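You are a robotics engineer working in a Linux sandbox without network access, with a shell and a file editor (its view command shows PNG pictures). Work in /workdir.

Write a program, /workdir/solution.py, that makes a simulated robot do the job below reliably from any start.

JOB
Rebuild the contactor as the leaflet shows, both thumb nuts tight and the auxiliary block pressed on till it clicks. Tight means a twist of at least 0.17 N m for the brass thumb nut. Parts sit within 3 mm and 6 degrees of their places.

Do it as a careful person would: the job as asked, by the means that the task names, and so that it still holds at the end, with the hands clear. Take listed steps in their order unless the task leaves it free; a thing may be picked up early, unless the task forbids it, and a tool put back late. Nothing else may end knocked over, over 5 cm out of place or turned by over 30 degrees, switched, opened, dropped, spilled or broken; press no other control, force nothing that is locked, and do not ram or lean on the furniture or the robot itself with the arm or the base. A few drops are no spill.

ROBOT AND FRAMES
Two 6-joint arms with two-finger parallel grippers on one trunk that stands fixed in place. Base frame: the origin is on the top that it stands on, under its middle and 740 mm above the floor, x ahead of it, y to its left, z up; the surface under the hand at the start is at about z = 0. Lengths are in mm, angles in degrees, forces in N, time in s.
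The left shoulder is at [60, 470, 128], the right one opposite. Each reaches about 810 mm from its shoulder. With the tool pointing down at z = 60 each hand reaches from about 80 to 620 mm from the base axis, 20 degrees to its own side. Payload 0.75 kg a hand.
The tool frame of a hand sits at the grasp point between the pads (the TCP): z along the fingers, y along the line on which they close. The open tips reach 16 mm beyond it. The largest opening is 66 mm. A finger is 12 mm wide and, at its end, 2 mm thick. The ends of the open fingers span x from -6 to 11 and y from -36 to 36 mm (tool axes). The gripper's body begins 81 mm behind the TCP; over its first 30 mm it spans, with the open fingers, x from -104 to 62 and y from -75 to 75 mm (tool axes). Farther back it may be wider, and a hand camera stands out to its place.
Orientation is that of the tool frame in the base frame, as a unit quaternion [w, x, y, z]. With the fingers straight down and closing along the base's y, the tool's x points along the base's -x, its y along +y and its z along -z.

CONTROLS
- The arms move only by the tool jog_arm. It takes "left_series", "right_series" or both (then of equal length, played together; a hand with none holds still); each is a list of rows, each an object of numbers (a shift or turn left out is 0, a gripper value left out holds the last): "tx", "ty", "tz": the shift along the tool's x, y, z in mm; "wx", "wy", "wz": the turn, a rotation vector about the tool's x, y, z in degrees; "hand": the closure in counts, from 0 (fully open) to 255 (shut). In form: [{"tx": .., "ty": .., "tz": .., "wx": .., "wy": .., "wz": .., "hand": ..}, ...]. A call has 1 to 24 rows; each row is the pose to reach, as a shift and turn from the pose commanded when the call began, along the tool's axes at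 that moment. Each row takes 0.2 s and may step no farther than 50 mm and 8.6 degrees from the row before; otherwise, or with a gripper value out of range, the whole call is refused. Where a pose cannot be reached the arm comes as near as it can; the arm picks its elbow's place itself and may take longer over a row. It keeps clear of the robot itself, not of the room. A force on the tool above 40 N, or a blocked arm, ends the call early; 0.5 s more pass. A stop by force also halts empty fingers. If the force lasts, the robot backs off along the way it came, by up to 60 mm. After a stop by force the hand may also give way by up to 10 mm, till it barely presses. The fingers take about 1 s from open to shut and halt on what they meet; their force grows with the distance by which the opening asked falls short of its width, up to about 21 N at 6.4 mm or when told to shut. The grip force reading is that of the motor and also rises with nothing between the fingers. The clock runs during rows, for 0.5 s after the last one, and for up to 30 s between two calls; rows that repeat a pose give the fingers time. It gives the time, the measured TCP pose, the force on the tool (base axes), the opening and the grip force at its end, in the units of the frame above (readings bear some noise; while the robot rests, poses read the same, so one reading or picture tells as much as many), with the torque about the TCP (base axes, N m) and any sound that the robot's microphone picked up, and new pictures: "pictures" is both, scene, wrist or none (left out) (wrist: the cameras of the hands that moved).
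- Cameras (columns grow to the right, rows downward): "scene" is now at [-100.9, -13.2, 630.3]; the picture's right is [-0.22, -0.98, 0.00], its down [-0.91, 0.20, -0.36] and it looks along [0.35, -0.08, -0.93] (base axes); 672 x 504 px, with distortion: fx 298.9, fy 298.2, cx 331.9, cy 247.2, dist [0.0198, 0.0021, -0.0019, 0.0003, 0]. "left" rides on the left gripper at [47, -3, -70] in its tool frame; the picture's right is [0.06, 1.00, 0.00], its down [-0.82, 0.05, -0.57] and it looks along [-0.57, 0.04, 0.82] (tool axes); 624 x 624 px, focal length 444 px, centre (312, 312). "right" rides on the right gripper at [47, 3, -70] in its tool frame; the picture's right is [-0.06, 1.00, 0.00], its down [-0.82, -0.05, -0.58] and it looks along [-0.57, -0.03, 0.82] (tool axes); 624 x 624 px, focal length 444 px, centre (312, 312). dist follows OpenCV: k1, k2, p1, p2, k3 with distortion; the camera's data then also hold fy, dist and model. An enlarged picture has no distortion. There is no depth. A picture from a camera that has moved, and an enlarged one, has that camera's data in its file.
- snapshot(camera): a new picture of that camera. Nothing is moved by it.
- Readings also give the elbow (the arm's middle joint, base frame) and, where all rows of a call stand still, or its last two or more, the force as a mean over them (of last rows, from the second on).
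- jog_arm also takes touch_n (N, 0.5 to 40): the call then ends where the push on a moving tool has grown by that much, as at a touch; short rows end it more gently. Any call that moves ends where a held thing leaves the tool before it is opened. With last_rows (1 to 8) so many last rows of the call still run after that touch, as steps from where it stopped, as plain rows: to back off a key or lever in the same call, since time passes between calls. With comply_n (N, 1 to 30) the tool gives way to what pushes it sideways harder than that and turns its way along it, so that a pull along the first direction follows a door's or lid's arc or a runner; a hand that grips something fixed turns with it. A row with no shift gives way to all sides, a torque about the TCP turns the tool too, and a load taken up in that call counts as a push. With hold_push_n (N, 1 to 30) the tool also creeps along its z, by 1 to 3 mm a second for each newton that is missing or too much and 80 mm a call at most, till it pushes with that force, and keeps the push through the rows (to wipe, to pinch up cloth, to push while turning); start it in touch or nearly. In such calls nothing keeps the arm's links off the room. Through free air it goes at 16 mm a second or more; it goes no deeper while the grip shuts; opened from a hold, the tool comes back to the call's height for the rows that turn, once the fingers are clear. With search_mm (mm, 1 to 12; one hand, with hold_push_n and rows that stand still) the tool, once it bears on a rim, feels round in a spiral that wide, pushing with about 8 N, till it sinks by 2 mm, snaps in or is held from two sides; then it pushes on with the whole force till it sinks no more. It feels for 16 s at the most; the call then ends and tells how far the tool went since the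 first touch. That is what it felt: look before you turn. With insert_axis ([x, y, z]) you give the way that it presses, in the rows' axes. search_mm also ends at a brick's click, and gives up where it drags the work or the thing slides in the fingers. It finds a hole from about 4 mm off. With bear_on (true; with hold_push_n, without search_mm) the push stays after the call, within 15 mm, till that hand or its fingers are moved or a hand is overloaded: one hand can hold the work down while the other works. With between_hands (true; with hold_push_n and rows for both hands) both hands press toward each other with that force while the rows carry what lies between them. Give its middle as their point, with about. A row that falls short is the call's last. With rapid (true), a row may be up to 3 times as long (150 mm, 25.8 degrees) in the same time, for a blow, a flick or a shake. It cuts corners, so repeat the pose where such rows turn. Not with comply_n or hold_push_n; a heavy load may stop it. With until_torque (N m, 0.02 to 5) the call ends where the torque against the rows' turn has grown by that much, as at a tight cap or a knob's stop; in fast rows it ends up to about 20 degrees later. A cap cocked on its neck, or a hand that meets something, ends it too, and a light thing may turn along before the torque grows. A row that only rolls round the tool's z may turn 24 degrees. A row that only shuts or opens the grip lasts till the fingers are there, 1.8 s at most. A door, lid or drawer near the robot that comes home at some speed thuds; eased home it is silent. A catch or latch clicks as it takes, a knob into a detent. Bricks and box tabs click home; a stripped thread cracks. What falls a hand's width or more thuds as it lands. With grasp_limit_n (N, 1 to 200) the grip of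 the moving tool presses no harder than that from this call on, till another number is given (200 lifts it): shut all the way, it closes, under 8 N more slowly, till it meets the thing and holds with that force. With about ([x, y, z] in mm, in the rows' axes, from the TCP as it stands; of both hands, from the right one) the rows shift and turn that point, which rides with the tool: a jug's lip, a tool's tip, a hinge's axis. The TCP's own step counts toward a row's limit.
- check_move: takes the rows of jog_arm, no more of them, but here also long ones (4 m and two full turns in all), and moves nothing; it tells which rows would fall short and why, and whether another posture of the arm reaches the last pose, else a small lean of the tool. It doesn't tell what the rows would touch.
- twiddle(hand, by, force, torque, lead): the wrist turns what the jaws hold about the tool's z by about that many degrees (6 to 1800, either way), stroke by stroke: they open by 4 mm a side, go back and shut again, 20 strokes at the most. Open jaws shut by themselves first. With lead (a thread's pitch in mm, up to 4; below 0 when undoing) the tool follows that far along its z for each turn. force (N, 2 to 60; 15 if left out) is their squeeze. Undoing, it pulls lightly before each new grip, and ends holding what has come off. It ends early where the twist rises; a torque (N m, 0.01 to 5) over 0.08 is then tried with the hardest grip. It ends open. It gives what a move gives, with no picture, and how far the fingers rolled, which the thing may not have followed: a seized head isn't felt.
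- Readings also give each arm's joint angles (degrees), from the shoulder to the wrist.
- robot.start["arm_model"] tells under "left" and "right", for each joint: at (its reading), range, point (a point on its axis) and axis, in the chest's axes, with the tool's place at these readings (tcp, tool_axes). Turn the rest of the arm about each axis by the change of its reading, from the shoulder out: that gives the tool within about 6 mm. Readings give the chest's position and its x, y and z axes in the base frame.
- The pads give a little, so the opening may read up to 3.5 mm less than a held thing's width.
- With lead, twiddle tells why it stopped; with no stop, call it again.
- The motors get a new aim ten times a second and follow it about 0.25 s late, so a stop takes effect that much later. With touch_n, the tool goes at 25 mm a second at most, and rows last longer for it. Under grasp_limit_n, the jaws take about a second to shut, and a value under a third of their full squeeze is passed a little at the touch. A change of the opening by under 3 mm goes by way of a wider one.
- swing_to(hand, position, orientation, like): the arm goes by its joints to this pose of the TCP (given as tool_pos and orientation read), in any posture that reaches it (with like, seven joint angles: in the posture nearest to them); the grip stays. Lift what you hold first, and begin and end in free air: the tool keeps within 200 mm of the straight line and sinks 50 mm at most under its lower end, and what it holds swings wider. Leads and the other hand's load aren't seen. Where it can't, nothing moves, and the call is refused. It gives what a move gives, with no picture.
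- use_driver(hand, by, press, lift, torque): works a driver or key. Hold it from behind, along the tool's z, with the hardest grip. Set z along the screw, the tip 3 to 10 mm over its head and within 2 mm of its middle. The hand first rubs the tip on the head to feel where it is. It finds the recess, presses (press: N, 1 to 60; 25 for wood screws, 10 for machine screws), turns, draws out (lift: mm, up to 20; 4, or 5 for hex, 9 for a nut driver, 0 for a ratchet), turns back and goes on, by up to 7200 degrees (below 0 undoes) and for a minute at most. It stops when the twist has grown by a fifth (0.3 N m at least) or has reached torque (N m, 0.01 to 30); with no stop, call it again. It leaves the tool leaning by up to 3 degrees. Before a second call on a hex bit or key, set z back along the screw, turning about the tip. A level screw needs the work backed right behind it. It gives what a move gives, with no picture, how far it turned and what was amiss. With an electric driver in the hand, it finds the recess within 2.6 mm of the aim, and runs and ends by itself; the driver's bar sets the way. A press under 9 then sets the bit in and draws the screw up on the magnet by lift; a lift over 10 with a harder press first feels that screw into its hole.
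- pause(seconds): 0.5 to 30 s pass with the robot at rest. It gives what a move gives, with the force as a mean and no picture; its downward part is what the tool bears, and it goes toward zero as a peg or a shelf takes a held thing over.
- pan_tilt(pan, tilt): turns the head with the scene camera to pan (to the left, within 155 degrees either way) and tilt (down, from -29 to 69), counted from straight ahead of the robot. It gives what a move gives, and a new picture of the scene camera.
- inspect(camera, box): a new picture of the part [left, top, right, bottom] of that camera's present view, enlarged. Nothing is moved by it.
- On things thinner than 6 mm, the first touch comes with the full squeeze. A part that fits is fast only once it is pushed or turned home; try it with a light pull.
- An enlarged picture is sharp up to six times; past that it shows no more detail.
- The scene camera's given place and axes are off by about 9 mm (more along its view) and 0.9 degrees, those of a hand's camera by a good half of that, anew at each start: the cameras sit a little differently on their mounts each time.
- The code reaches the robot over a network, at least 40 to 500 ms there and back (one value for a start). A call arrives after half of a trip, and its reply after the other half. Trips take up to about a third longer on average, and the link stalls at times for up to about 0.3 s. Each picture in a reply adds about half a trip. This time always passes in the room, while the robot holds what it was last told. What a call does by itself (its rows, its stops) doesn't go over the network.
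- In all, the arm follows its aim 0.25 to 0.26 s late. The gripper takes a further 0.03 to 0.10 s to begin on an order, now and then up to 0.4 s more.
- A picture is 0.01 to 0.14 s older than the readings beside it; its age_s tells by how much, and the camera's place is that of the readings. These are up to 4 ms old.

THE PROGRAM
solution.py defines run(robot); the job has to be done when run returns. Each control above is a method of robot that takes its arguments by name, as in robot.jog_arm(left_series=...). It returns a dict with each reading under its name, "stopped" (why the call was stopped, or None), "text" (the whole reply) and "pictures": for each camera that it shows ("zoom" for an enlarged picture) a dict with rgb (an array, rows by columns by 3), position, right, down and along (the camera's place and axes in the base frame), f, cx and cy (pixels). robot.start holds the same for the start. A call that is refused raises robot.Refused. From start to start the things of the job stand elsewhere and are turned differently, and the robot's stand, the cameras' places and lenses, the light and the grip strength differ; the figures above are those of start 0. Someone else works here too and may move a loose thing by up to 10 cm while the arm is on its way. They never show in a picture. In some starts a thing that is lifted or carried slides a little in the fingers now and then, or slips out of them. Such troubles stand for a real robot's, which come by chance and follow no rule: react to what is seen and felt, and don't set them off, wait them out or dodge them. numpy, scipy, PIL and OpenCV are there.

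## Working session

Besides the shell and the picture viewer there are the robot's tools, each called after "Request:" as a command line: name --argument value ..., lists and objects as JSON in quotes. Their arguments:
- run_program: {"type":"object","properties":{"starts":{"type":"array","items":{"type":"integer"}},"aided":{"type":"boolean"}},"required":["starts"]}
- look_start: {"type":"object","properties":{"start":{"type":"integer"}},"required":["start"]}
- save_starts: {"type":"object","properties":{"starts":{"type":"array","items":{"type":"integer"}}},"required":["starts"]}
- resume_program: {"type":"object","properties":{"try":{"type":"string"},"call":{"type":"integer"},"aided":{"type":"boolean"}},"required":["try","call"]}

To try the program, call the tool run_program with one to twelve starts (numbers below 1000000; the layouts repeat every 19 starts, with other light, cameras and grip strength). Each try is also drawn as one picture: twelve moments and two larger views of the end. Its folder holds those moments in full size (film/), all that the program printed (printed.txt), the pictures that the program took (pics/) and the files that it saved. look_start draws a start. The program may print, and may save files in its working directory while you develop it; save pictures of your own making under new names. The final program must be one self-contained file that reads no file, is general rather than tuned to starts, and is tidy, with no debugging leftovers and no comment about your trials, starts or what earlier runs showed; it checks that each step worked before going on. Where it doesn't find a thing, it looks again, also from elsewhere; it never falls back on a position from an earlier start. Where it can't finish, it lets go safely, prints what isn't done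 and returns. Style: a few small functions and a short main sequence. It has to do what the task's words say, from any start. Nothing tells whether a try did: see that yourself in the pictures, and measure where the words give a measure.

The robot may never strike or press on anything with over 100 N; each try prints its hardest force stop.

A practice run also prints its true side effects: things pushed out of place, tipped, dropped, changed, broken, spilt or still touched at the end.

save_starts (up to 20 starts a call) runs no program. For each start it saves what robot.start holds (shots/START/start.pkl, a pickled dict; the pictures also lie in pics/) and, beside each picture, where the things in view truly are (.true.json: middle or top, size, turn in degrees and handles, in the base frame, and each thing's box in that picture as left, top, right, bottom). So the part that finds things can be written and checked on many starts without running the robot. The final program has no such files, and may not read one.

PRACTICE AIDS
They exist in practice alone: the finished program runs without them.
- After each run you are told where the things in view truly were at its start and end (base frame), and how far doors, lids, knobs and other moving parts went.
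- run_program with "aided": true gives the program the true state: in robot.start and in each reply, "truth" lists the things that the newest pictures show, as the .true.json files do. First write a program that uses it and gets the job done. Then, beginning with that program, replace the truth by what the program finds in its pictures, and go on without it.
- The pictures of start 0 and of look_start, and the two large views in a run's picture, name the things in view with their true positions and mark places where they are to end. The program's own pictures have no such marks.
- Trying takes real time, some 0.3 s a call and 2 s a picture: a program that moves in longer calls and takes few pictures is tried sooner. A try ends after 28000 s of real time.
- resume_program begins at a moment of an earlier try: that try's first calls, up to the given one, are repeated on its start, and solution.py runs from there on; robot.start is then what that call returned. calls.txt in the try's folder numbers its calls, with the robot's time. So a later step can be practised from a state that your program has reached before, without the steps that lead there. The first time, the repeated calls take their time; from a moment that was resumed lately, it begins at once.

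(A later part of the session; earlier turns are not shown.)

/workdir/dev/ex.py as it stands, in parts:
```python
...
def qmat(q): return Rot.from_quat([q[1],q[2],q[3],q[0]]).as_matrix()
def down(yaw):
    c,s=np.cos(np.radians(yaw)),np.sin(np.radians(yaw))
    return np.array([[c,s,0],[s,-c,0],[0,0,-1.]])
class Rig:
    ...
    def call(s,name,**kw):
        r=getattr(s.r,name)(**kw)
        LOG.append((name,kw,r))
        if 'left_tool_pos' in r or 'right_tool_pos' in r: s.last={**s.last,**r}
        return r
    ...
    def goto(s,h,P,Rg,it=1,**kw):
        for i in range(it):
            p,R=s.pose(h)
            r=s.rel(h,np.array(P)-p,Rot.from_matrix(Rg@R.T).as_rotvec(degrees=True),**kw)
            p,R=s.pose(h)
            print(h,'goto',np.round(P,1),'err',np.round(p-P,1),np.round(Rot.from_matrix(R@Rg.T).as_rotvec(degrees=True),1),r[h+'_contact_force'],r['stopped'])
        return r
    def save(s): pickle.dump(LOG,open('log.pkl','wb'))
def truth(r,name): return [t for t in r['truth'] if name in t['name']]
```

View /tmp/a.png

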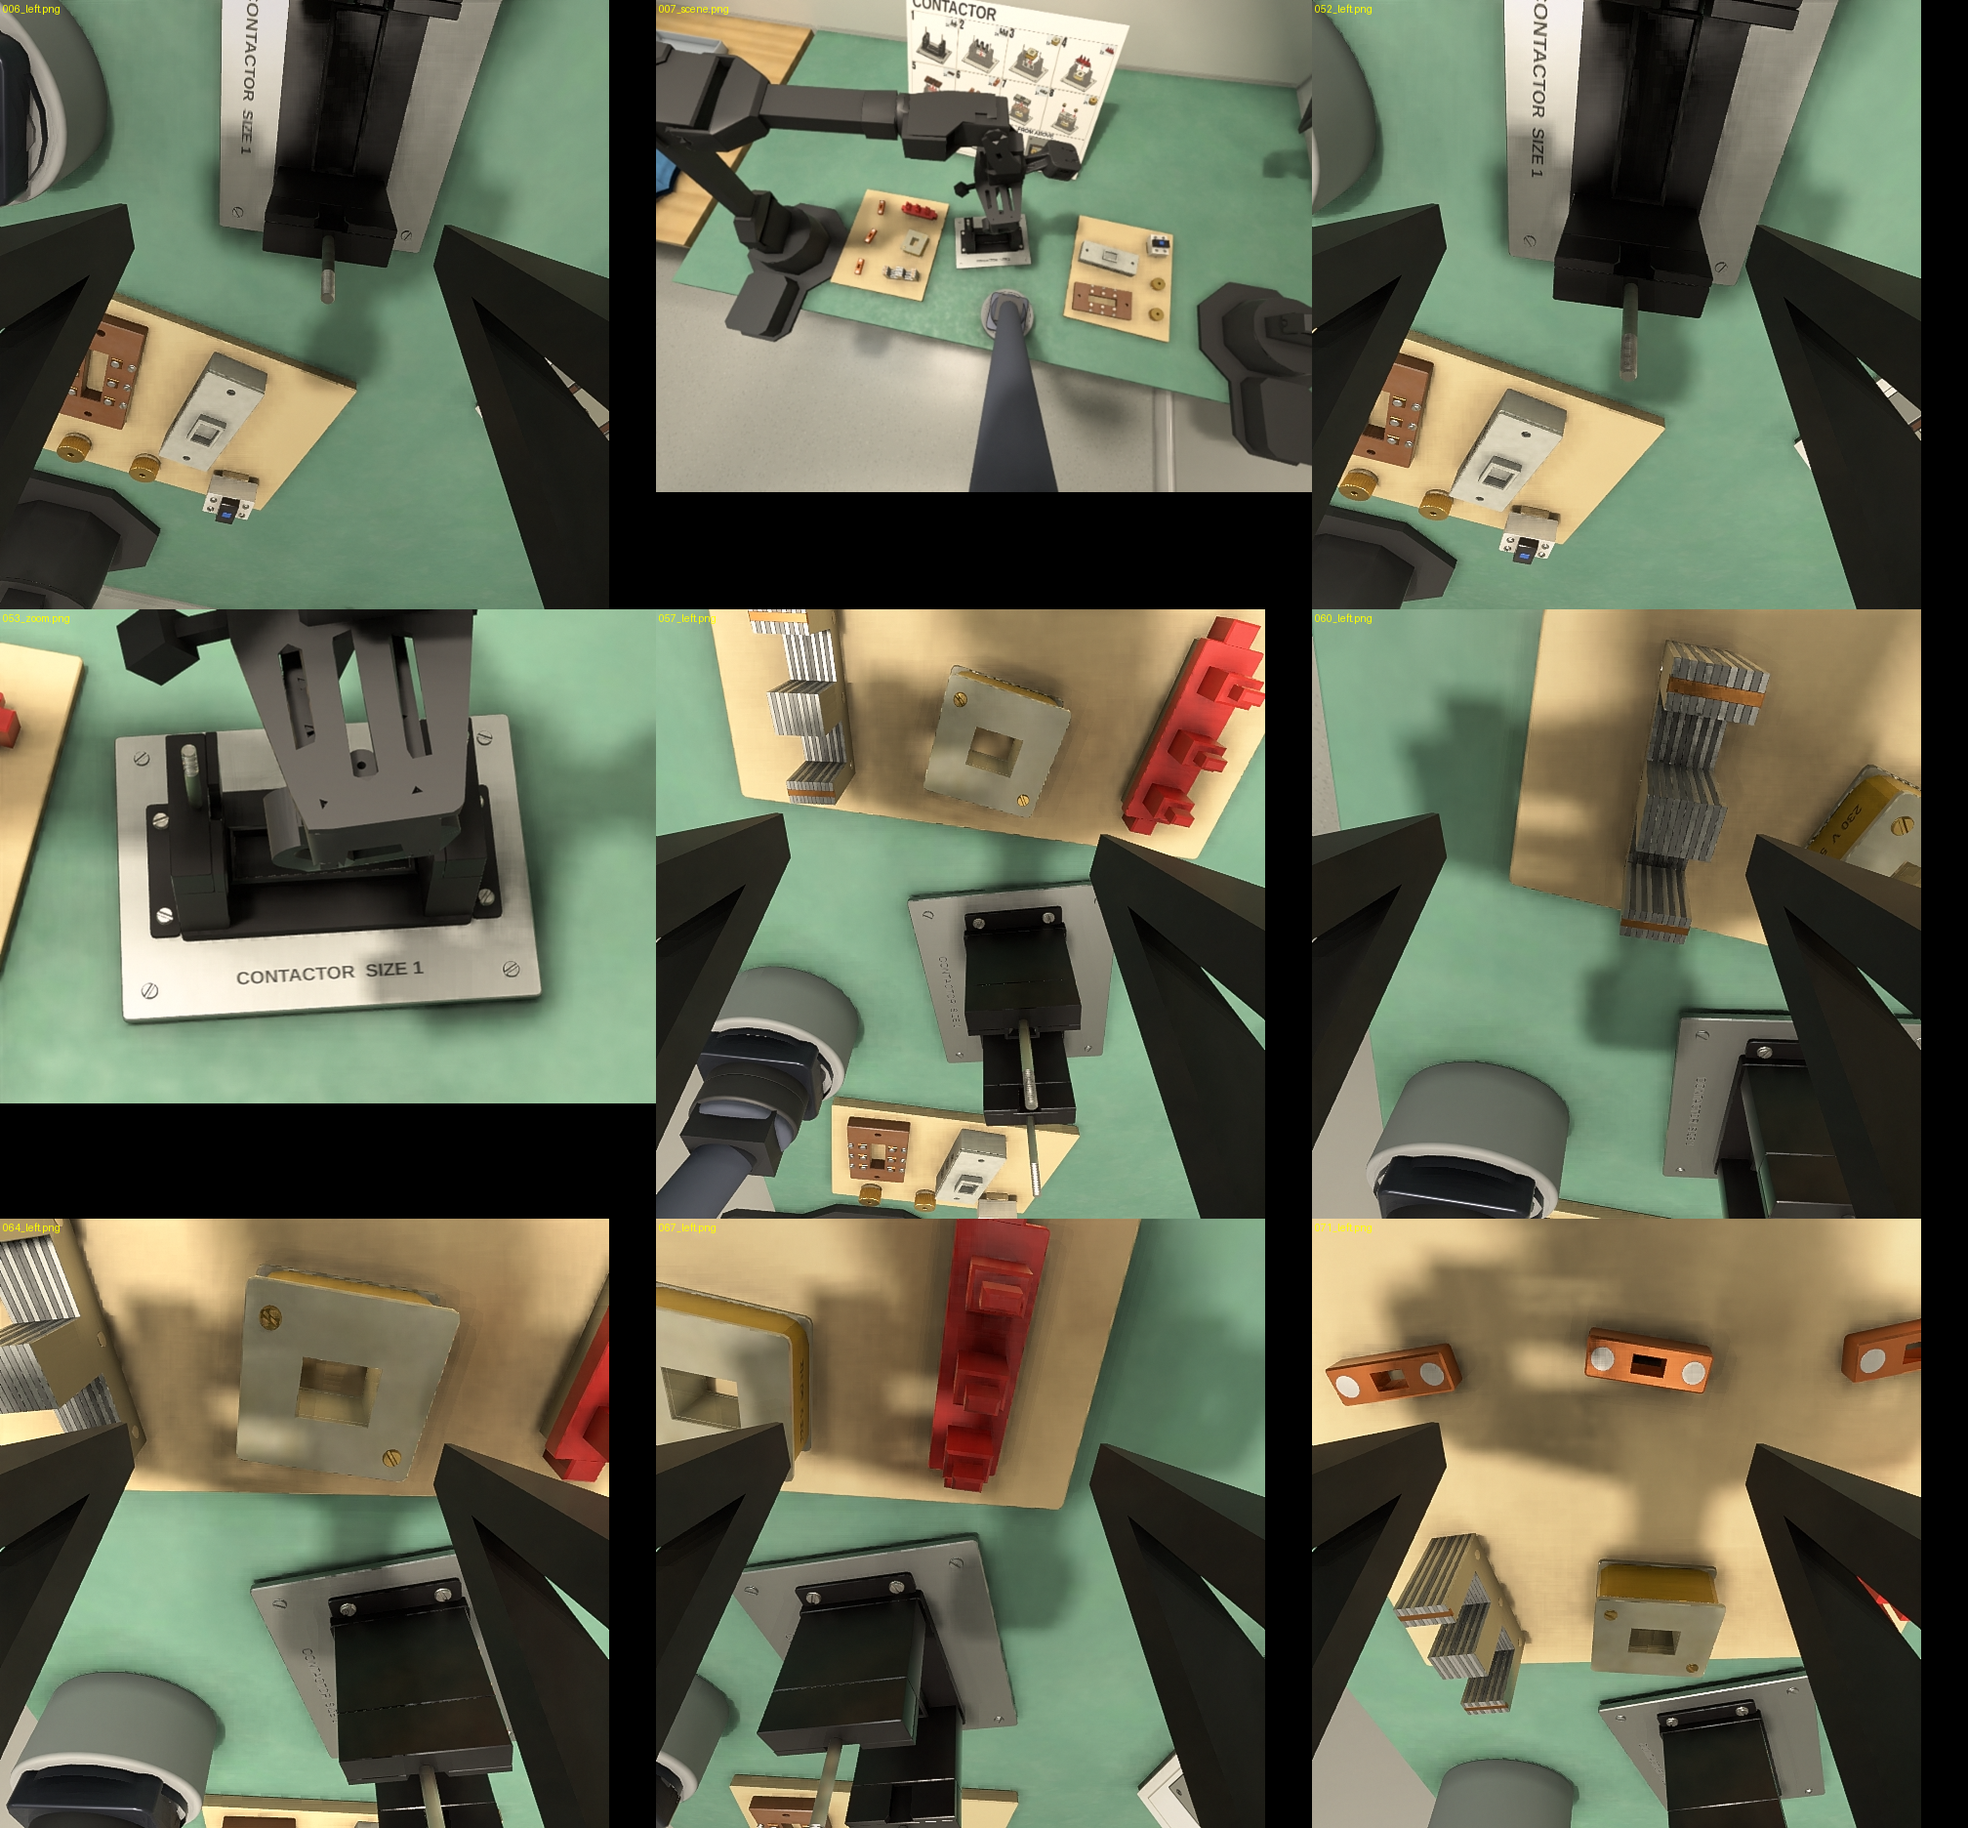

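View /tmp/b.png

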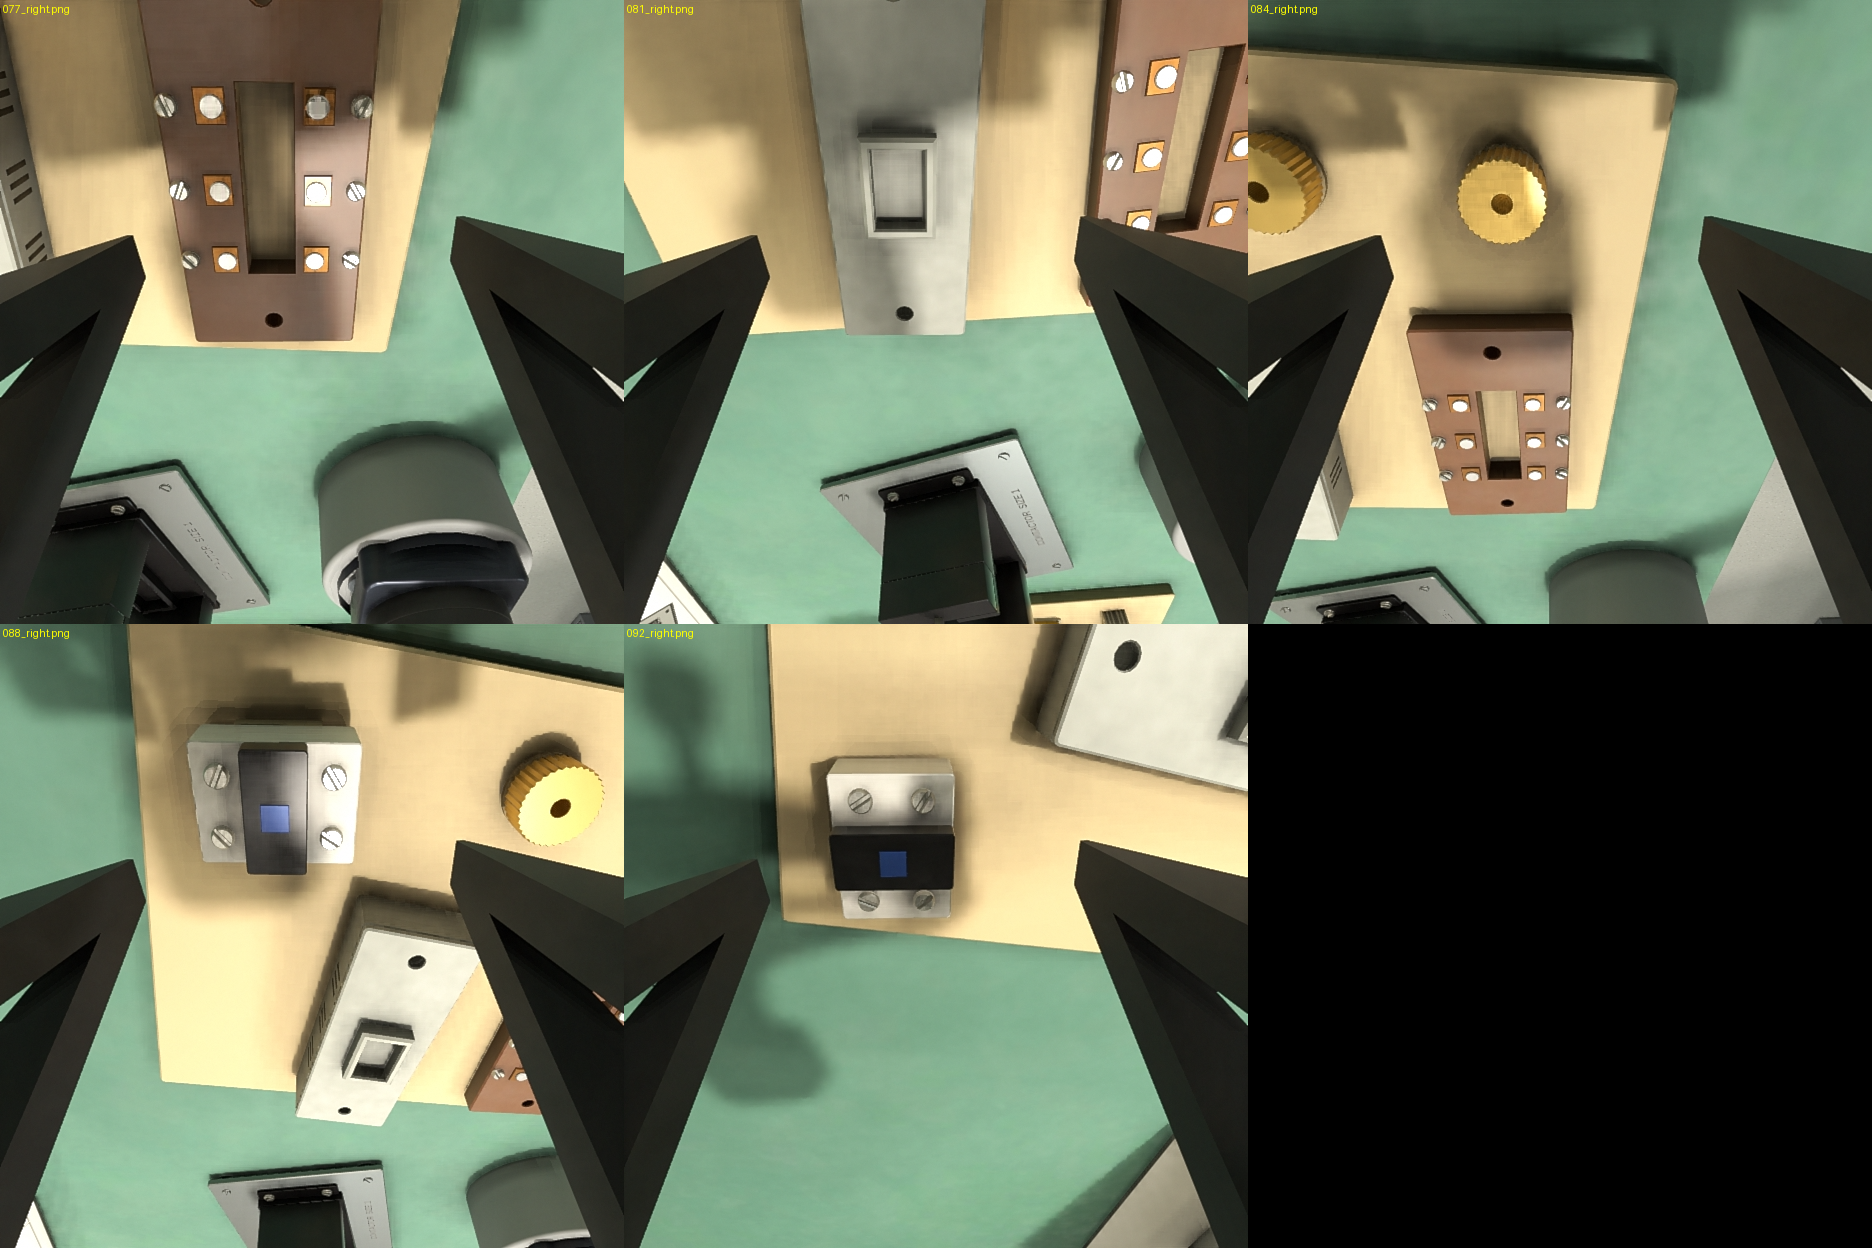

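```bash
cd /workdir; cat >> dev/ex.py <<'EOF'
JI=[0,1,3,4,5,6]
class Kin:
    def __init__(s,start,h):
        m=start['arm_model'][h]
        s.at=np.radians(np.array(m['at'])[JI]); s.pt=np.array(m['point'])[JI]+[0,0,128.]; s.ax=np.array(m['axis'])[JI]
        s.ax/=np.linalg.norm(s.ax,axis=1)[:,None]
        s.T0=np.eye(4); U,_,V=np.linalg.svd(np.array(m['tool_axes']).T); s.T0[:3,:3]=U@V; s.T0[:3,3]=np.array(m['tcp'])+[0,0,128.]
    def fk(s,q,jac=False):
        T=np.eye(4); A=[];P=[]
        for a,p,d in zip(s.ax,s.pt,q-s.at):
            A.append(T[:3,:3]@a);P.append(T[:3,:3]@p+T[:3,3])
            M=np.eye(4);M[:3,:3]=Rot.from_rotvec(a*d).as_matrix();M[:3,3]=p-M[:3,:3]@p
            T=T@M
        T=T@s.T0
        if jac:
            A=np.array(A);P=np.array(P)
            return T,np.vstack([np.cross(A,T[:3,3]-P).T,A.T])
        return T
    def ik(s,T,q):
        q=q.copy()
        for i in range(20):
            F,J=s.fk(q,True)
            e=np.r_[T[:3,3]-F[:3,3],Rot.from_matrix(T[:3,:3]@F[:3,:3].T).as_rotvec()]
            d=np.linalg.solve(J,e); q+=d*min(1,0.3/np.abs(d).max())
            if np.abs(d).max()<1e-8: break
        return q
def Tof(r,h):
    T=np.eye(4);T[:3,:3]=qmat(r[h+'_orientation']);T[:3,3]=r[h+'_tool_pos'];return T
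def qof(r,h): return np.radians(np.array(r[h+'_joint angles'])[JI])
def rowT(row):
    T=np.eye(4);T[:3,3]=[row.get(k,0) for k in ('tx','ty','tz')];T[:3,:3]=Rot.from_rotvec([row.get(k,0) for k in ('wx','wy','wz')],degrees=True).as_matrix();return T
EOF
python3 - <<'EOF'
import sys; sys.path.insert(0,'dev')
from ex import *
np.set_printoptions(suppress=True,linewidth=200,precision=2)
L=pickle.load(open('runs/003_start3/log.pkl','rb'))
st=L[0][2]
for h in ('left','right'):
    K=Kin(st,h); C=Tof(st,h)
    for n,kw,r in L:
        if n=='jog_arm' and h+'_series' in kw:
            C=C@rowT(kw[h+'_series'][-1])
            q=qof(r,h);T=Tof(r,h);F,J=K.fk(q,True)
            qm=K.ik(T,q);qc=K.ik(C,q)
            tau=J.T@np.r_[np.array(r[h+'_contact_force'])/1000,r[h+'_moment']]
            print(h[0],(T-F)[:3,3].round(1),np.degrees(qm),np.degrees(qc-qm),tau)
    for n,kw,r in L:
        if 'pictures' in r and h in r['pictures']:
            p=r['pictures'][h]
            if h+'_tool_pos' in r: T=Tof(r,h)
            print(T[:3,:3].T@(p['position']-T[:3,3]), (T[:3,:3].T@np.c_[p['right'],p['down'],p['along']]).T.ravel()*100, list(r.keys())[:4])
        elif h+'_tool_pos' in r: T=Tof(r,h)
EOF
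```

```text
l [-0.1 -0.2  0.1] [72.39 -6.75 94.43 -0.65 93.24 -2.15] [ 0.07  0.34 -1.25  0.65  0.04 -0.43] [-0.13  0.35  1.53 -0.04  0.83  0.08]
l [-0.  -0.4  0. ] [76.51 13.13 83.65 -0.2  83.57  1.04] [ 0.3  -0.08 -0.84  0.79 -0.3   0.15] [-0.2   0.59  1.68 -0.15  1.01 -0.06]
l [-0.4 -0.1  0.1] [76.75 13.16 83.75 -0.18 82.55  1.68] [ 0.12 -0.55 -0.02  0.97 -0.07 -0.02] [-0.28 -0.52 -1.05 -0.12 -0.48 -0.02]
l [-0.5 -0.3  0.1] [76.77 13.18 84.41  0.22 82.72  1.82] [-0.1  -1.03  0.13  0.75  0.   -0.33] [-0.23  0.03 -1.01 -0.15 -0.79  0.  ]
l [-0.2 -0.4  0.5] [76.78 13.23 84.36  0.21 82.88  1.83] [-0.24 -1.03  0.12  0.77 -0.14 -0.47] [ 0.1  -0.44 -1.3   0.05 -0.74  0.05]
l [-0.2 -0.4  0.5] [76.78 13.23 84.36  0.21 82.88  1.67] [-0.37 -0.99  0.06  0.77 -0.12 -0.45] [-0.09  0.12 -0.57 -0.04 -0.54  0.06]
l [-0.  -0.3  0.5] [76.75 13.22 84.38  0.2  82.88  1.55] [-0.48 -0.93 -0.02  0.78 -0.1  -0.46] [ 0.35  0.03 -0.51  0.12 -0.44  0.02]
l [-0.2 -0.   0.4] [76.58 13.16 84.48  0.2  82.84  1.46] [-0.43 -0.83 -0.18  0.78 -0.04 -0.51] [-0.19  0.09 -0.11 -0.07 -0.17  0.07]
l [ 0.6 -0.1  0.5] [76.33 13.21 84.39  0.27 82.97  1.21] [-0.32 -0.83 -0.16  0.71 -0.15 -0.39] [0.25 0.34 0.6  0.08 0.24 0.  ]
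l [-0.   0.1  0.4] [76.21 13.14 84.4   0.27 83.02  1.09] [-0.33 -0.72 -0.24  0.71 -0.17 -0.4 ] [0.07 0.39 1.14 0.02 0.62 0.03]
l [0.1 0.1 0.5] [76.2  13.15 84.38  0.27 83.04  1.08] [-0.19 -0.77 -0.16  0.71 -0.22 -0.25] [-0.12  0.39  0.82 -0.12  0.38 -0.01]
l [0.1 0.1 0.6] [76.2  13.14 84.37  0.27 83.05  1.08] [-0.05 -0.81 -0.08  0.71 -0.25 -0.12] [-0.13  0.02 -0.23 -0.11 -0.19  0.  ]
l [ 0.1  0.  -0.1] [76.2  13.14 84.37  0.27 83.05  1.08] [ 0.08 -0.86 -0.01  0.71 -0.27  0.01] [ 0.02  0.4   0.25 -0.03 -0.05 -0.05]
l [ 0.1  0.  -0. ] [76.2  13.14 84.35  0.27 83.07  1.08] [ 0.21 -0.9   0.07  0.71 -0.31  0.15] [ 0.25  0.19 -0.17  0.03 -0.25 -0.05]
l [ 0.3  0.1 -0. ] [76.27 13.14 84.36  0.27 83.07  1.31] [ 0.28 -0.94  0.12  0.7  -0.33  0.05] [-0.08  0.2   0.06 -0.07 -0.08 -0.06]
l [ 0.5 -0.  -0.3] [76.44 13.18 84.35  0.28 83.03  1.48] [ 0.23 -1.03  0.2   0.7  -0.31  0.01] [-0.18 -0.17 -0.84 -0.14 -0.49 -0.02]
l [ 0.2  0.2 -0.3] [76.47 13.14 84.41  0.29 82.85  1.51] [ 0.17 -1.18  0.4   0.68 -0.21 -0.05] [-0.2  -0.4  -1.39 -0.16 -0.81 -0.08]
l [-0.   0.  -0.2] [76.51 13.14 84.58  0.28 82.84  1.39] [ 0.1  -1.37  0.5   0.7  -0.28  0.03] [-0.1   0.02 -1.28 -0.07 -0.93  0.02]
l [-0.   0.   0.2] [76.49 13.1  84.85  0.33 82.86  1.36] [ 0.09 -1.52  0.49  0.65 -0.37  0.03] [ 0.02  0.04 -1.3  -0.04 -1.   -0.04]
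l [ 0.   0.3 -0.3] [76.48 12.86 85.31  0.33 82.64  1.34] [ 0.07 -1.47  0.31  0.65 -0.24  0.01] [ 0.2  -0.01 -1.48  0.03 -1.07 -0.03]
l [-0.   0.1  0.4] [76.49 12.61 85.74  0.33 82.46  1.35] [ 0.03 -1.4   0.14  0.65 -0.13 -0.03] [-0.01 -0.37 -1.76 -0.02 -1.07  0.01]
l [-0.1  0.2  0.3] [76.49 12.36 86.    0.33 82.45  1.36] [-0.   -1.34  0.15  0.65 -0.2  -0.07] [ 0.07 -0.14 -1.56  0.03 -1.03  0.  ]
l [-0.1  0.1  0.3] [76.5  12.32 86.06  0.33 82.44  1.36] [ 0.02 -1.11 -0.18  0.65 -0.11 -0.04] [ 0.23  0.49 -0.38  0.08 -0.56 -0.01]
l [-0.1  0.1  0.4] [76.5  12.32 86.04  0.33 82.45  1.36] [ 0.05 -0.92 -0.43  0.65 -0.05 -0.01] [-0.19 -0.11 -0.51 -0.12 -0.29 -0.03]
l [-0.2 -0.  -0.1] [76.51 12.31 86.02  0.33 82.49  1.38] [ 0.07 -0.72 -0.67  0.65 -0.    0.01] [-0.04  0.75  0.51 -0.08 -0.05 -0.04]
l [-0.1 -0.  -0.7] [76.5  12.33 85.98  0.33 82.5   1.37] [ 0.11 -0.56 -0.9   0.65  0.07  0.06] [-0.28  0.72  1.27 -0.14  0.49  0.03]
l [-0.2  0.2 -0. ] [76.5  12.3  85.61  0.35 82.75  1.37] [ 0.14 -0.34 -0.79  0.63 -0.11  0.09] [-0.18  0.48  1.46 -0.13  0.81 -0.06]
l [-0.  -0.3 -0.1] [76.52 12.4  85.29  0.28 82.88  1.4 ] [ 0.15 -0.25 -0.75  0.7  -0.15  0.09] [-0.05  0.55  1.73 -0.05  0.93 -0.03]
l [-0.4  0.   0.3] [76.55 12.37 84.98  0.29 83.05  1.43] [ 0.12 -0.25 -0.6   0.68 -0.14  0.06] [-0.24  0.47  1.4  -0.15  0.73 -0.03]
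l [-0.5  0.1  0.2] [76.56 12.35 84.93  0.29 83.12  1.44] [ 0.11 -0.26 -0.7   0.68 -0.03  0.05] [-0.3   0.37  1.36 -0.2   0.82 -0.07]
l [0.3 0.  0.3] [76.56 12.33 84.94  0.29 83.13  1.44] [ 0.11 -0.26 -0.86  0.68  0.14  0.06] [-0.17  0.44  1.48 -0.12  0.83 -0.05]
l [ 0.2 -0.   0.2] [76.58 12.34 84.75  0.29 83.31  1.46] [ 0.09 -0.3  -0.83  0.68  0.14  0.04] [-0.06  0.51  1.14 -0.04  0.55 -0.01]
l [ 0.2 -0.2  0.3] [76.59 12.37 84.48  0.29 83.55  1.47] [ 0.08 -0.35 -0.72  0.68  0.08  0.03] [-0.01  0.17  1.26 -0.06  0.84 -0.03]
l [ 0.2 -0.1 -0. ] [76.58 12.36 84.36  0.29 83.68  1.46] [ 0.09 -0.36 -0.76  0.68  0.14  0.04] [-0.09  0.52  1.41 -0.08  0.77 -0.04]
l [ 0.1  0.2 -0.3] [76.58 12.37 84.3   0.29 83.73  1.46] [ 0.09 -0.35 -0.55  0.68 -0.09  0.04] [-0.01  0.09  1.02 -0.03  0.75 -0.04]
l [ 0.4 -0.  -0.2] [76.55 12.45 84.17  0.31 83.62  1.42] [ 0.12 -0.4  -0.26  0.67 -0.16  0.07] [-0.22 -0.29  0.05 -0.12  0.23  0.  ]
l [ 0.4 -0.2 -0.2] [76.54 12.44 84.19  0.33 83.45  1.42] [ 0.13 -0.37 -0.11  0.65 -0.18  0.08] [-0.39 -0.24  0.54 -0.2   0.54  0.  ]
l [ 0.   0.1 -0.4] [76.58 12.45 84.21  0.33 83.42  1.46] [ 0.09 -0.36  0.02  0.65 -0.33  0.03] [ 0.1   0.    0.16  0.07  0.14 -0.03]
l [-0.1  0.2 -0.5] [76.61 12.38 84.33  0.27 83.12  1.49] [ 0.06 -0.26  0.06  0.7  -0.21 -0.  ] [ 0.11 -0.29 -0.42  0.05 -0.12 -0.02]
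l [-0.   0.1 -0.1] [76.57 12.42 84.3   0.36 83.04  1.44] [ 0.11 -0.27  0.25  0.62 -0.32  0.05] [ 0.21 -0.93 -0.86  0.11 -0.12  0.  ]
l [ 0.2 -0.2  0.5] [76.6  13.99 90.21 -0.15 75.66  1.55] [ 0.12 -0.08  0.25  0.78 -0.33 -0.01] [-0.19 -0.71 -0.6  -0.1  -0.04 -0.07]
l [ 0.   0.3 -0.4] [76.61 14.02 90.45 -0.15 75.4   1.56] [ 0.07  0.05  0.06  0.93 -0.1  -0.05] [-0.08 -0.61 -0.52 -0.08 -0.06 -0.05]
l [ 0.1 -0.1 -0.2] [ 77.46 -17.97 126.33   0.32  72.17 -11.79] [ 0.48 -0.72  0.25  0.62 -0.02 -0.49] [-0.28 -0.34 -1.34 -0.1  -0.7   0.07]
l [-0.3 -0.1 -0.2] [ 78.16 -19.07 126.91  -0.18  72.17 -11.99] [ 0.1  -0.41 -0.14  0.79  0.09 -0.76] [-0.26  0.02 -0.75 -0.11 -0.44  0.07]
l [-0.2 -0.1  0.2] [ 95.18 -12.95 135.02  -0.45  57.55  10.57] [-0.12 -0.05  0.39  1.15 -0.56 -0.55] [-0.13 -0.52 -0.77 -0.19 -0.12 -0.06]
l [-0.   0.1  0.1] [ 94.84 -12.44 135.81   0.15  56.33  10.63] [-0.26  0.01  0.14  1.03 -0.01 -0.56] [ 0.09 -0.46 -0.51  0.03 -0.04 -0.02]
l [0.3 0.  0.2] [ 78.37 -10.18 134.13   0.05  57.11 -19.08] [-0.35  0.08 -0.47  0.87 -0.26 -1.18] [0.   0.31 1.29 0.07 0.6  0.04]
l [-0.1 -0.2  0.1] [ 78.03 -10.   133.49   0.25  56.96 -20.42] [-0.09 -0.16 -0.55  0.62 -0.34 -0.5 ] [0.21 0.49 1.42 0.2  0.64 0.04]
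l [ 0.2 -0.   0.2] [ 61.76  -9.1  129.75   0.22  58.85 -32.61] [ 0.03  0.36 -0.71  0.67  0.02 -0.16] [-0.13  0.32  1.46 -0.12  0.76 -0.04]
l [ 0.4  0.4 -0.5] [ 61.74  -8.74 129.64  -0.19  59.05 -32.41] [ 0.12  0.43 -0.83  0.83  0.15  0.05] [ 0.07  0.4   1.55  0.04  0.73 -0.04]
l [ 0. -0. -0.] [ 70.21 -30.16 149.45  -0.2   60.32 -31.18] [ 0.4  -0.44  0.13  0.94  0.38 -0.25] [-0.1  -0.24 -1.09 -0.18 -0.62 -0.04]
l [ 0.1  0.2 -0.2] [ 70.72 -31.33 150.26  -0.15  61.14 -31.11] [ 0.   -0.44  0.21  1.06  0.26 -0.85] [-0.05 -0.2  -0.91 -0.16 -0.49 -0.05]
l [0.1 0.2 0.1] [ 44.84 -31.22 124.99   0.31  86.72 -45.71] [-0.48  0.62 -0.94  0.48  0.31 -0.36] [0.22 0.33 1.03 0.25 0.31 0.04]
[ 47.83  -3.02 -70.16] [  6.08  99.82   0.25 -81.68   5.12 -57.46 -57.38   3.29  81.85] ['stopped', 'text', 'time', 'left_tool_pos']
[ 47.11  -3.16 -70.27] [  6.01  99.82   0.05 -81.69   4.95 -57.46 -57.36   3.4   81.85] ['stopped', 'text', 'taken', 'truth']
[ 47.09  -3.34 -70.16] [  6.13  99.81   0.07 -81.62   5.05 -57.56 -57.45   3.46  81.78] ['stopped', 'text', 'taken', 'truth']
[ 46.79  -3.13 -70.41] [  6.01  99.82  -0.04 -81.59   4.89 -57.62 -57.5    3.49  81.73] ['stopped', 'text', 'taken', 'truth']
[ 46.85  -2.96 -69.65] [  6.07  99.82  -0.05 -81.86   4.95 -57.24 -57.12   3.52  82.  ] ['stopped', 'text', 'taken', 'truth']
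[ 46.3   -2.86 -70.64] [  6.08  99.8   -0.27 -81.53   4.8  -57.71 -57.58   3.72  81.68] ['stopped', 'text', 'taken', 'truth']
[ 46.88  -3.25 -70.4 ] [  6.08  99.81   0.   -81.52   4.96 -57.68 -57.58   3.5   81.67] ['stopped', 'text', 'taken', 'truth']
[ 47.07  -3.03 -70.23] [  6.06  99.82  -0.03 -81.62   4.94 -57.55 -57.45   3.51  81.78] ['stopped', 'text', 'taken', 'truth']
r [ 0.1 -0.2 -0.1] [ 58.09 -18.68 115.59  -1.04  83.85 -31.44] [-0.47  0.41 -1.1   0.95  0.08 -0.99] [0.23 0.18 1.06 0.22 0.58 0.02]
r [-0.1 -0.2 -0.1] [ 87.82  -4.81 124.54  -0.82  59.9   -2.14] [-0.12 -0.67  0.14  1.44 -0.04 -0.92] [-0.09 -0.75 -1.12 -0.04 -0.24 -0.01]
r [0.1 0.2 0.1] [ 87.93  -4.75 125.92  -0.11  59.28  -2.39] [-0.01 -1.16  0.    1.55  0.2  -0.56] [-0.03 -0.11 -1.19 -0.08 -0.69 -0.02]
r [-0.3 -0.3  0.2] [ 70.58  -5.07 123.54   0.7   61.77 -12.83] [-0.19 -0.02 -0.92  1.06  0.25 -0.41] [0.17 0.45 1.55 0.13 0.72 0.04]
r [ 0.3  0.3 -0. ] [ 70.56  -4.17 122.27   0.22  61.84 -12.7 ] [-0.09  0.01 -0.86  0.84  0.26 -0.1 ] [ 0.21  0.33  1.43  0.14  0.72 -0.03]
r [ 0.  -0.1 -0.2] [ 88.56 -23.16 144.61  -0.66  58.51  -0.82] [ 0.43 -0.72 -0.01  1.27  0.03 -0.17] [-0.12 -0.17 -0.89 -0.13 -0.51 -0.02]
r [-0.   0.2  0.1] [ 89.4  -24.34 145.7   -0.09  58.45  -0.44] [ 0.13 -0.41 -0.24  1.35  0.19 -0.68] [ 0.07  0.03 -0.64  0.02 -0.51 -0.01]
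r [0.2 0.2 0.3] [ 52.68 -15.25 136.87   0.31  59.08 -42.31] [-0.15  0.37 -1.12  1.06  0.41 -1.02] [0.26 0.34 1.27 0.22 0.67 0.05]
r [0.2 0.1 0.1] [ 52.55 -14.84 135.51   0.22  59.24 -42.88] [-0.2   0.35 -0.99  0.81  0.43 -0.66] [0.09 0.28 1.05 0.16 0.41 0.06]
r [-0.1  0.   0.2] [ 52.54 -14.64 135.31  -0.52  59.42  47.59] [-0.25  0.12 -0.64  1.37  0.27 -0.85] [ 0.05  0.28  0.57  0.05  0.25 -0.01]
r [-0.2 -0.4 -0.3] [ 52.45 -14.59 135.25   0.33  59.43  47.3 ] [-0.21 -0.16 -0.25  1.08  0.11 -0.73] [ 0.12  0.02 -0.3   0.08 -0.19  0.02]
[ 46.93   1.98 -70.48] [ -5.77  99.83   0.13 -81.6   -4.63 -57.61 -57.51  -3.43  81.73] ['stopped', 'text', 'time', 'left_tool_pos']
[ 48.48   3.07 -70.36] [ -6.04  99.82  -0.   -81.73  -4.94 -57.41 -57.31  -3.47  81.88] ['stopped', 'text', 'taken', 'truth']
[ 48.07   1.93 -70.12] [ -6.28  99.8    0.72 -82.04  -4.75 -56.97 -56.82  -4.17  82.19] ['stopped', 'text', 'taken', 'truth']
[ 48.21   2.76 -70.31] [ -5.52  99.86   0.07 -81.82  -4.47 -57.32 -57.22  -3.22  81.95] ['stopped', 'text', 'taken', 'truth']
[ 48.06   2.74 -70.6 ] [ -5.77  99.83   0.05 -81.81  -4.7  -57.3  -57.21  -3.35  81.95] ['stopped', 'text', 'taken', 'truth']
[ 47.16   2.39 -70.31] [ -6.03  99.82   0.17 -81.64  -4.83 -57.54 -57.43  -3.61  81.79] ['stopped', 'text', 'taken', 'truth']
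```

```bash
cd /workdir; cat >> dev/ex.py <<'EOF'
def Trow(D):
    return dict(zip(['tx','ty','tz','wx','wy','wz'],[float(x) for x in np.r_[D[:3,3],Rot.from_matrix(D[:3,:3]).as_rotvec(degrees=True)]]))
EOF
cat > solution.py <<'EOF'
import sys; sys.path.insert(0,'/workdir/dev')
from ex import *
np.set_printoptions(suppress=True,linewidth=200,precision=2)
def run(robot):
    g=Rig(robot); h='left'
    K=Kin(robot.start,h)
    try:
        b=truth(robot.start,'base')[0]; B=np.array(b['centre']); B[2]=0
        yaw=b['yaw']%180
        g.goto(h,B+[0,100,270],down(yaw),it=1)
        g.goto(h,B+[0,0,170],down(yaw),it=2,hold=3)
        out=[]
        for j in range(6):
            seq=[.2]*7+[-.2]*9+[.2]*9+[-.2]*7
            for d in seq:
                q=K.ik(Tof(g.last,h),qof(g.last,h))
                dq=np.zeros(6);dq[j]=np.radians(d)
                row=Trow(np.linalg.inv(K.fk(q))@K.fk(q+dq))
                r=g.call('jog_arm',left_series=[row])
                q1=K.ik(Tof(g.last,h),q)
                r=g.call('pause',seconds=1.0)
                q2=K.ik(Tof(g.last,h),q)
                F,J=K.fk(q2,True)
                tau=J.T@np.r_[np.array(r[h+'_contact_force'])/1000,r[h+'_moment']]
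                out.append((j,d,np.degrees(q1),np.degrees(q2),tau))
        pickle.dump(out,open('id.pkl','wb'))
    finally:
        g.save()
EOF
```

```text
(no output)
```

Request:
run_program --starts '[3,1,9]' --aided true

```text
start 3: the program ran to its end; ended at 544 s after 387 calls; force stops 0; side effects: none; picture: runs/004_start3/film.png
truly, at the start (base frame, mm): contactor base middle [158.0, 60.0, 57.0], turned -75.0 degrees; iron core middle [40.0, 226.0, 28.0], turned -84.0 degrees; yellow coil middle [112.0, 219.0, 21.0], turned -98.0 degrees; red armature middle [188.0, 231.0, 31.0], turned -94.0 degrees; brown contact deck middle [70.0, -180.0, 16.0], turned -90.0 degrees; grey arc hood middle [160.0, -185.0, 25.0], turned -97.0 degrees; copper contact bridge middle [41.0, 322.0, 15.0], turned -85.0 degrees; copper contact bridge middle [113.0, 322.0, 15.0], turned -102.0 degrees; copper contact bridge middle [185.0, 321.0, 15.0], turned -81.0 degrees; brass thumb nut middle [63.0, -282.0, 18.0], turned -93.0 degrees; brass thumb nut middle [125.0, -285.0, 18.0], turned -93.0 degrees; white auxiliary block middle [205.0, -281.0, 27.0], turned -85.0 degrees; magnet board middle [113.0, 274.0, 5.0], turned -90.0 degrees; housing board middle [136.0, -216.0, 9.0], turned -93.0 degrees; contactor leaflet middle [461.0, 98.0, 133.0], turned -95.0 degrees
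truly, at the end (base frame, mm): contactor base middle [158.0, 60.0, 57.0], turned -75.0 degrees; iron core middle [40.0, 226.0, 28.0], turned -84.0 degrees; yellow coil middle [112.0, 219.0, 21.0], turned -98.0 degrees; red armature middle [188.0, 231.0, 31.0], turned -94.0 degrees; brown contact deck middle [70.0, -180.0, 16.0], turned -90.0 degrees; grey arc hood middle [160.0, -185.0, 25.0], turned -97.0 degrees; copper contact bridge middle [41.0, 322.0, 15.0], turned -85.0 degrees; copper contact bridge middle [113.0, 322.0, 15.0], turned -102.0 degrees; copper contact bridge middle [185.0, 321.0, 15.0], turned -81.0 degrees; brass thumb nut middle [63.0, -282.0, 18.0], turned -93.0 degrees; brass thumb nut middle [125.0, -285.0, 18.0], turned -93.0 degrees; white auxiliary block middle [205.0, -281.0, 27.0], turned -85.0 degrees; magnet board middle [113.0, 274.0, 5.0], turned -90.0 degrees; housing board middle [136.0, -216.0, 9.0], turned -93.0 degrees; contactor leaflet middle [461.0, 98.0, 133.0], turned -95.0 degrees
left goto [158. 160. 270.] err [ 1.1  5.1 -4.2] [ 1.1 -0.4  0.6] [-1.2, 4.0, -2.8] None
left goto [158.  60. 170.] err [ 0.6 -2.8  1.7] [ 0.2 -0.1 -0.5] [-0.4, 3.7, -0.8] None
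left goto [158.  60. 170.] err [-0.5 -3.8 -1.7] [-0.3  0.1 -0. ] [0.6, -4.6, 1.2] None

start 1: the program ran to its end; ended at 469 s after 387 calls; force stops 0; side effects: none; picture: runs/004_start1/film.png
truly, at the start (base frame, mm): contactor base middle [142.0, -1.0, 57.0], turned -71.0 degrees; iron core middle [-7.0, 213.0, 28.0], turned -86.0 degrees; yellow coil middle [65.0, 204.0, 21.0], turned -100.0 degrees; red armature middle [141.0, 215.0, 31.0], turned -96.0 degrees; brown contact deck middle [32.0, -191.0, 16.0], turned -106.0 degrees; grey arc hood middle [117.0, -220.0, 25.0], turned -113.0 degrees; copper contact bridge middle [-4.0, 309.0, 15.0], turned -87.0 degrees; copper contact bridge middle [68.0, 307.0, 15.0], turned -104.0 degrees; copper contact bridge middle [140.0, 305.0, 15.0], turned -83.0 degrees; brass thumb nut middle [-3.0, -287.0, 18.0], turned -109.0 degrees; brass thumb nut middle [56.0, -307.0, 18.0], turned -109.0 degrees; white auxiliary block middle [134.0, -325.0, 27.0], turned -101.0 degrees; contactor leaflet middle [372.0, 110.0, 133.0], turned -89.0 degrees; magnet board middle [66.0, 259.0, 5.0], turned -92.0 degrees; housing board middle [86.0, -243.0, 9.0], turned -109.0 degrees
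truly, at the end (base frame, mm): contactor base middle [142.0, -1.0, 57.0], turned -71.0 degrees; iron core middle [-7.0, 213.0, 28.0], turned -86.0 degrees; yellow coil middle [65.0, 204.0, 21.0], turned -100.0 degrees; red armature middle [141.0, 215.0, 31.0], turned -96.0 degrees; brown contact deck middle [32.0, -191.0, 16.0], turned -106.0 degrees; grey arc hood middle [117.0, -220.0, 25.0], turned -113.0 degrees; copper contact bridge middle [-4.0, 309.0, 15.0], turned -87.0 degrees; copper contact bridge middle [68.0, 307.0, 15.0], turned -104.0 degrees; copper contact bridge middle [140.0, 305.0, 15.0], turned -83.0 degrees; brass thumb nut middle [-3.0, -287.0, 18.0], turned -109.0 degrees; brass thumb nut middle [56.0, -307.0, 18.0], turned -109.0 degrees; white auxiliary block middle [134.0, -325.0, 27.0], turned -101.0 degrees; contactor leaflet middle [372.0, 110.0, 133.0], turned -89.0 degrees; housing board middle [86.0, -243.0, 9.0], turned -109.0 degrees; magnet board middle [66.0, 259.0, 5.0], turned -92.0 degrees
left goto [142.  99. 270.] err [ 2.3  2.6 -4.6] [ 0.8 -0.6  0.7] [-0.9, 4.9, -3.9] None
left goto [142.  -1. 170.] err [ 0.  -0.8  0.7] [ 0.6 -0.4 -0.6] [-1.1, 6.6, -1.9] None
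left goto [142.  -1. 170.] err [-2.  -3.8  0.6] [-0.3  0.2 -0.2] [1.0, -0.4, 1.0] None

start 9: the program ran to its end; ended at 483 s after 387 calls; force stops 0; side effects: none; picture: runs/004_start9/film.png
truly, at the start (base frame, mm): contactor base middle [168.0, 44.0, 57.0], turned -80.0 degrees; iron core middle [23.0, 234.0, 28.0], turned -91.0 degrees; yellow coil middle [94.0, 218.0, 21.0], turned -105.0 degrees; red armature middle [171.0, 222.0, 31.0], turned -101.0 degrees; brown contact deck middle [55.0, -135.0, 16.0], turned -87.0 degrees; grey arc hood middle [145.0, -134.0, 25.0], turned -94.0 degrees; copper contact bridge middle [35.0, 329.0, 15.0], turned -92.0 degrees; copper contact bridge middle [106.0, 321.0, 15.0], turned -109.0 degrees; copper contact bridge middle [178.0, 312.0, 15.0], turned -88.0 degrees; brass thumb nut middle [54.0, -237.0, 18.0], turned -90.0 degrees; brass thumb nut middle [116.0, -236.0, 18.0], turned -90.0 degrees; white auxiliary block middle [196.0, -228.0, 27.0], turned -82.0 degrees; magnet board middle [101.0, 273.0, 5.0], turned -97.0 degrees; contactor leaflet middle [450.0, 78.0, 133.0], turned -103.0 degrees
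truly, at the end (base frame, mm): contactor base middle [168.0, 44.0, 57.0], turned -80.0 degrees; iron core middle [23.0, 234.0, 28.0], turned -91.0 degrees; yellow coil middle [94.0, 218.0, 21.0], turned -105.0 degrees; red armature middle [171.0, 222.0, 31.0], turned -101.0 degrees; brown contact deck middle [55.0, -135.0, 16.0], turned -87.0 degrees; grey arc hood middle [145.0, -134.0, 25.0], turned -94.0 degrees; copper contact bridge middle [35.0, 329.0, 15.0], turned -92.0 degrees; copper contact bridge middle [106.0, 321.0, 15.0], turned -109.0 degrees; copper contact bridge middle [178.0, 312.0, 15.0], turned -88.0 degrees; brass thumb nut middle [54.0, -237.0, 18.0], turned -90.0 degrees; brass thumb nut middle [116.0, -236.0, 18.0], turned -90.0 degrees; white auxiliary block middle [196.0, -228.0, 27.0], turned -82.0 degrees; housing board middle [123.0, -166.0, 9.0], turned -90.0 degrees; magnet board middle [101.0, 273.0, 5.0], turned -97.0 degrees; contactor leaflet middle [450.0, 78.0, 133.0], turned -103.0 degrees
left goto [168. 144. 270.] err [-0.3  5.4 -3.8] [ 1.1 -0.5  0.8] [-2.2, 3.0, -3.2] None
left goto [168.  44. 170.] err [ 1.9 -1.4  0.4] [ 0.7 -0.3 -0.5] [-1.4, 4.5, -2.0] None
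left goto [168.  44. 170.] err [ 0.9 -5.  -1.3] [-0.5 -0.  -0.3] [0.7, -4.6, 1.2] None
```

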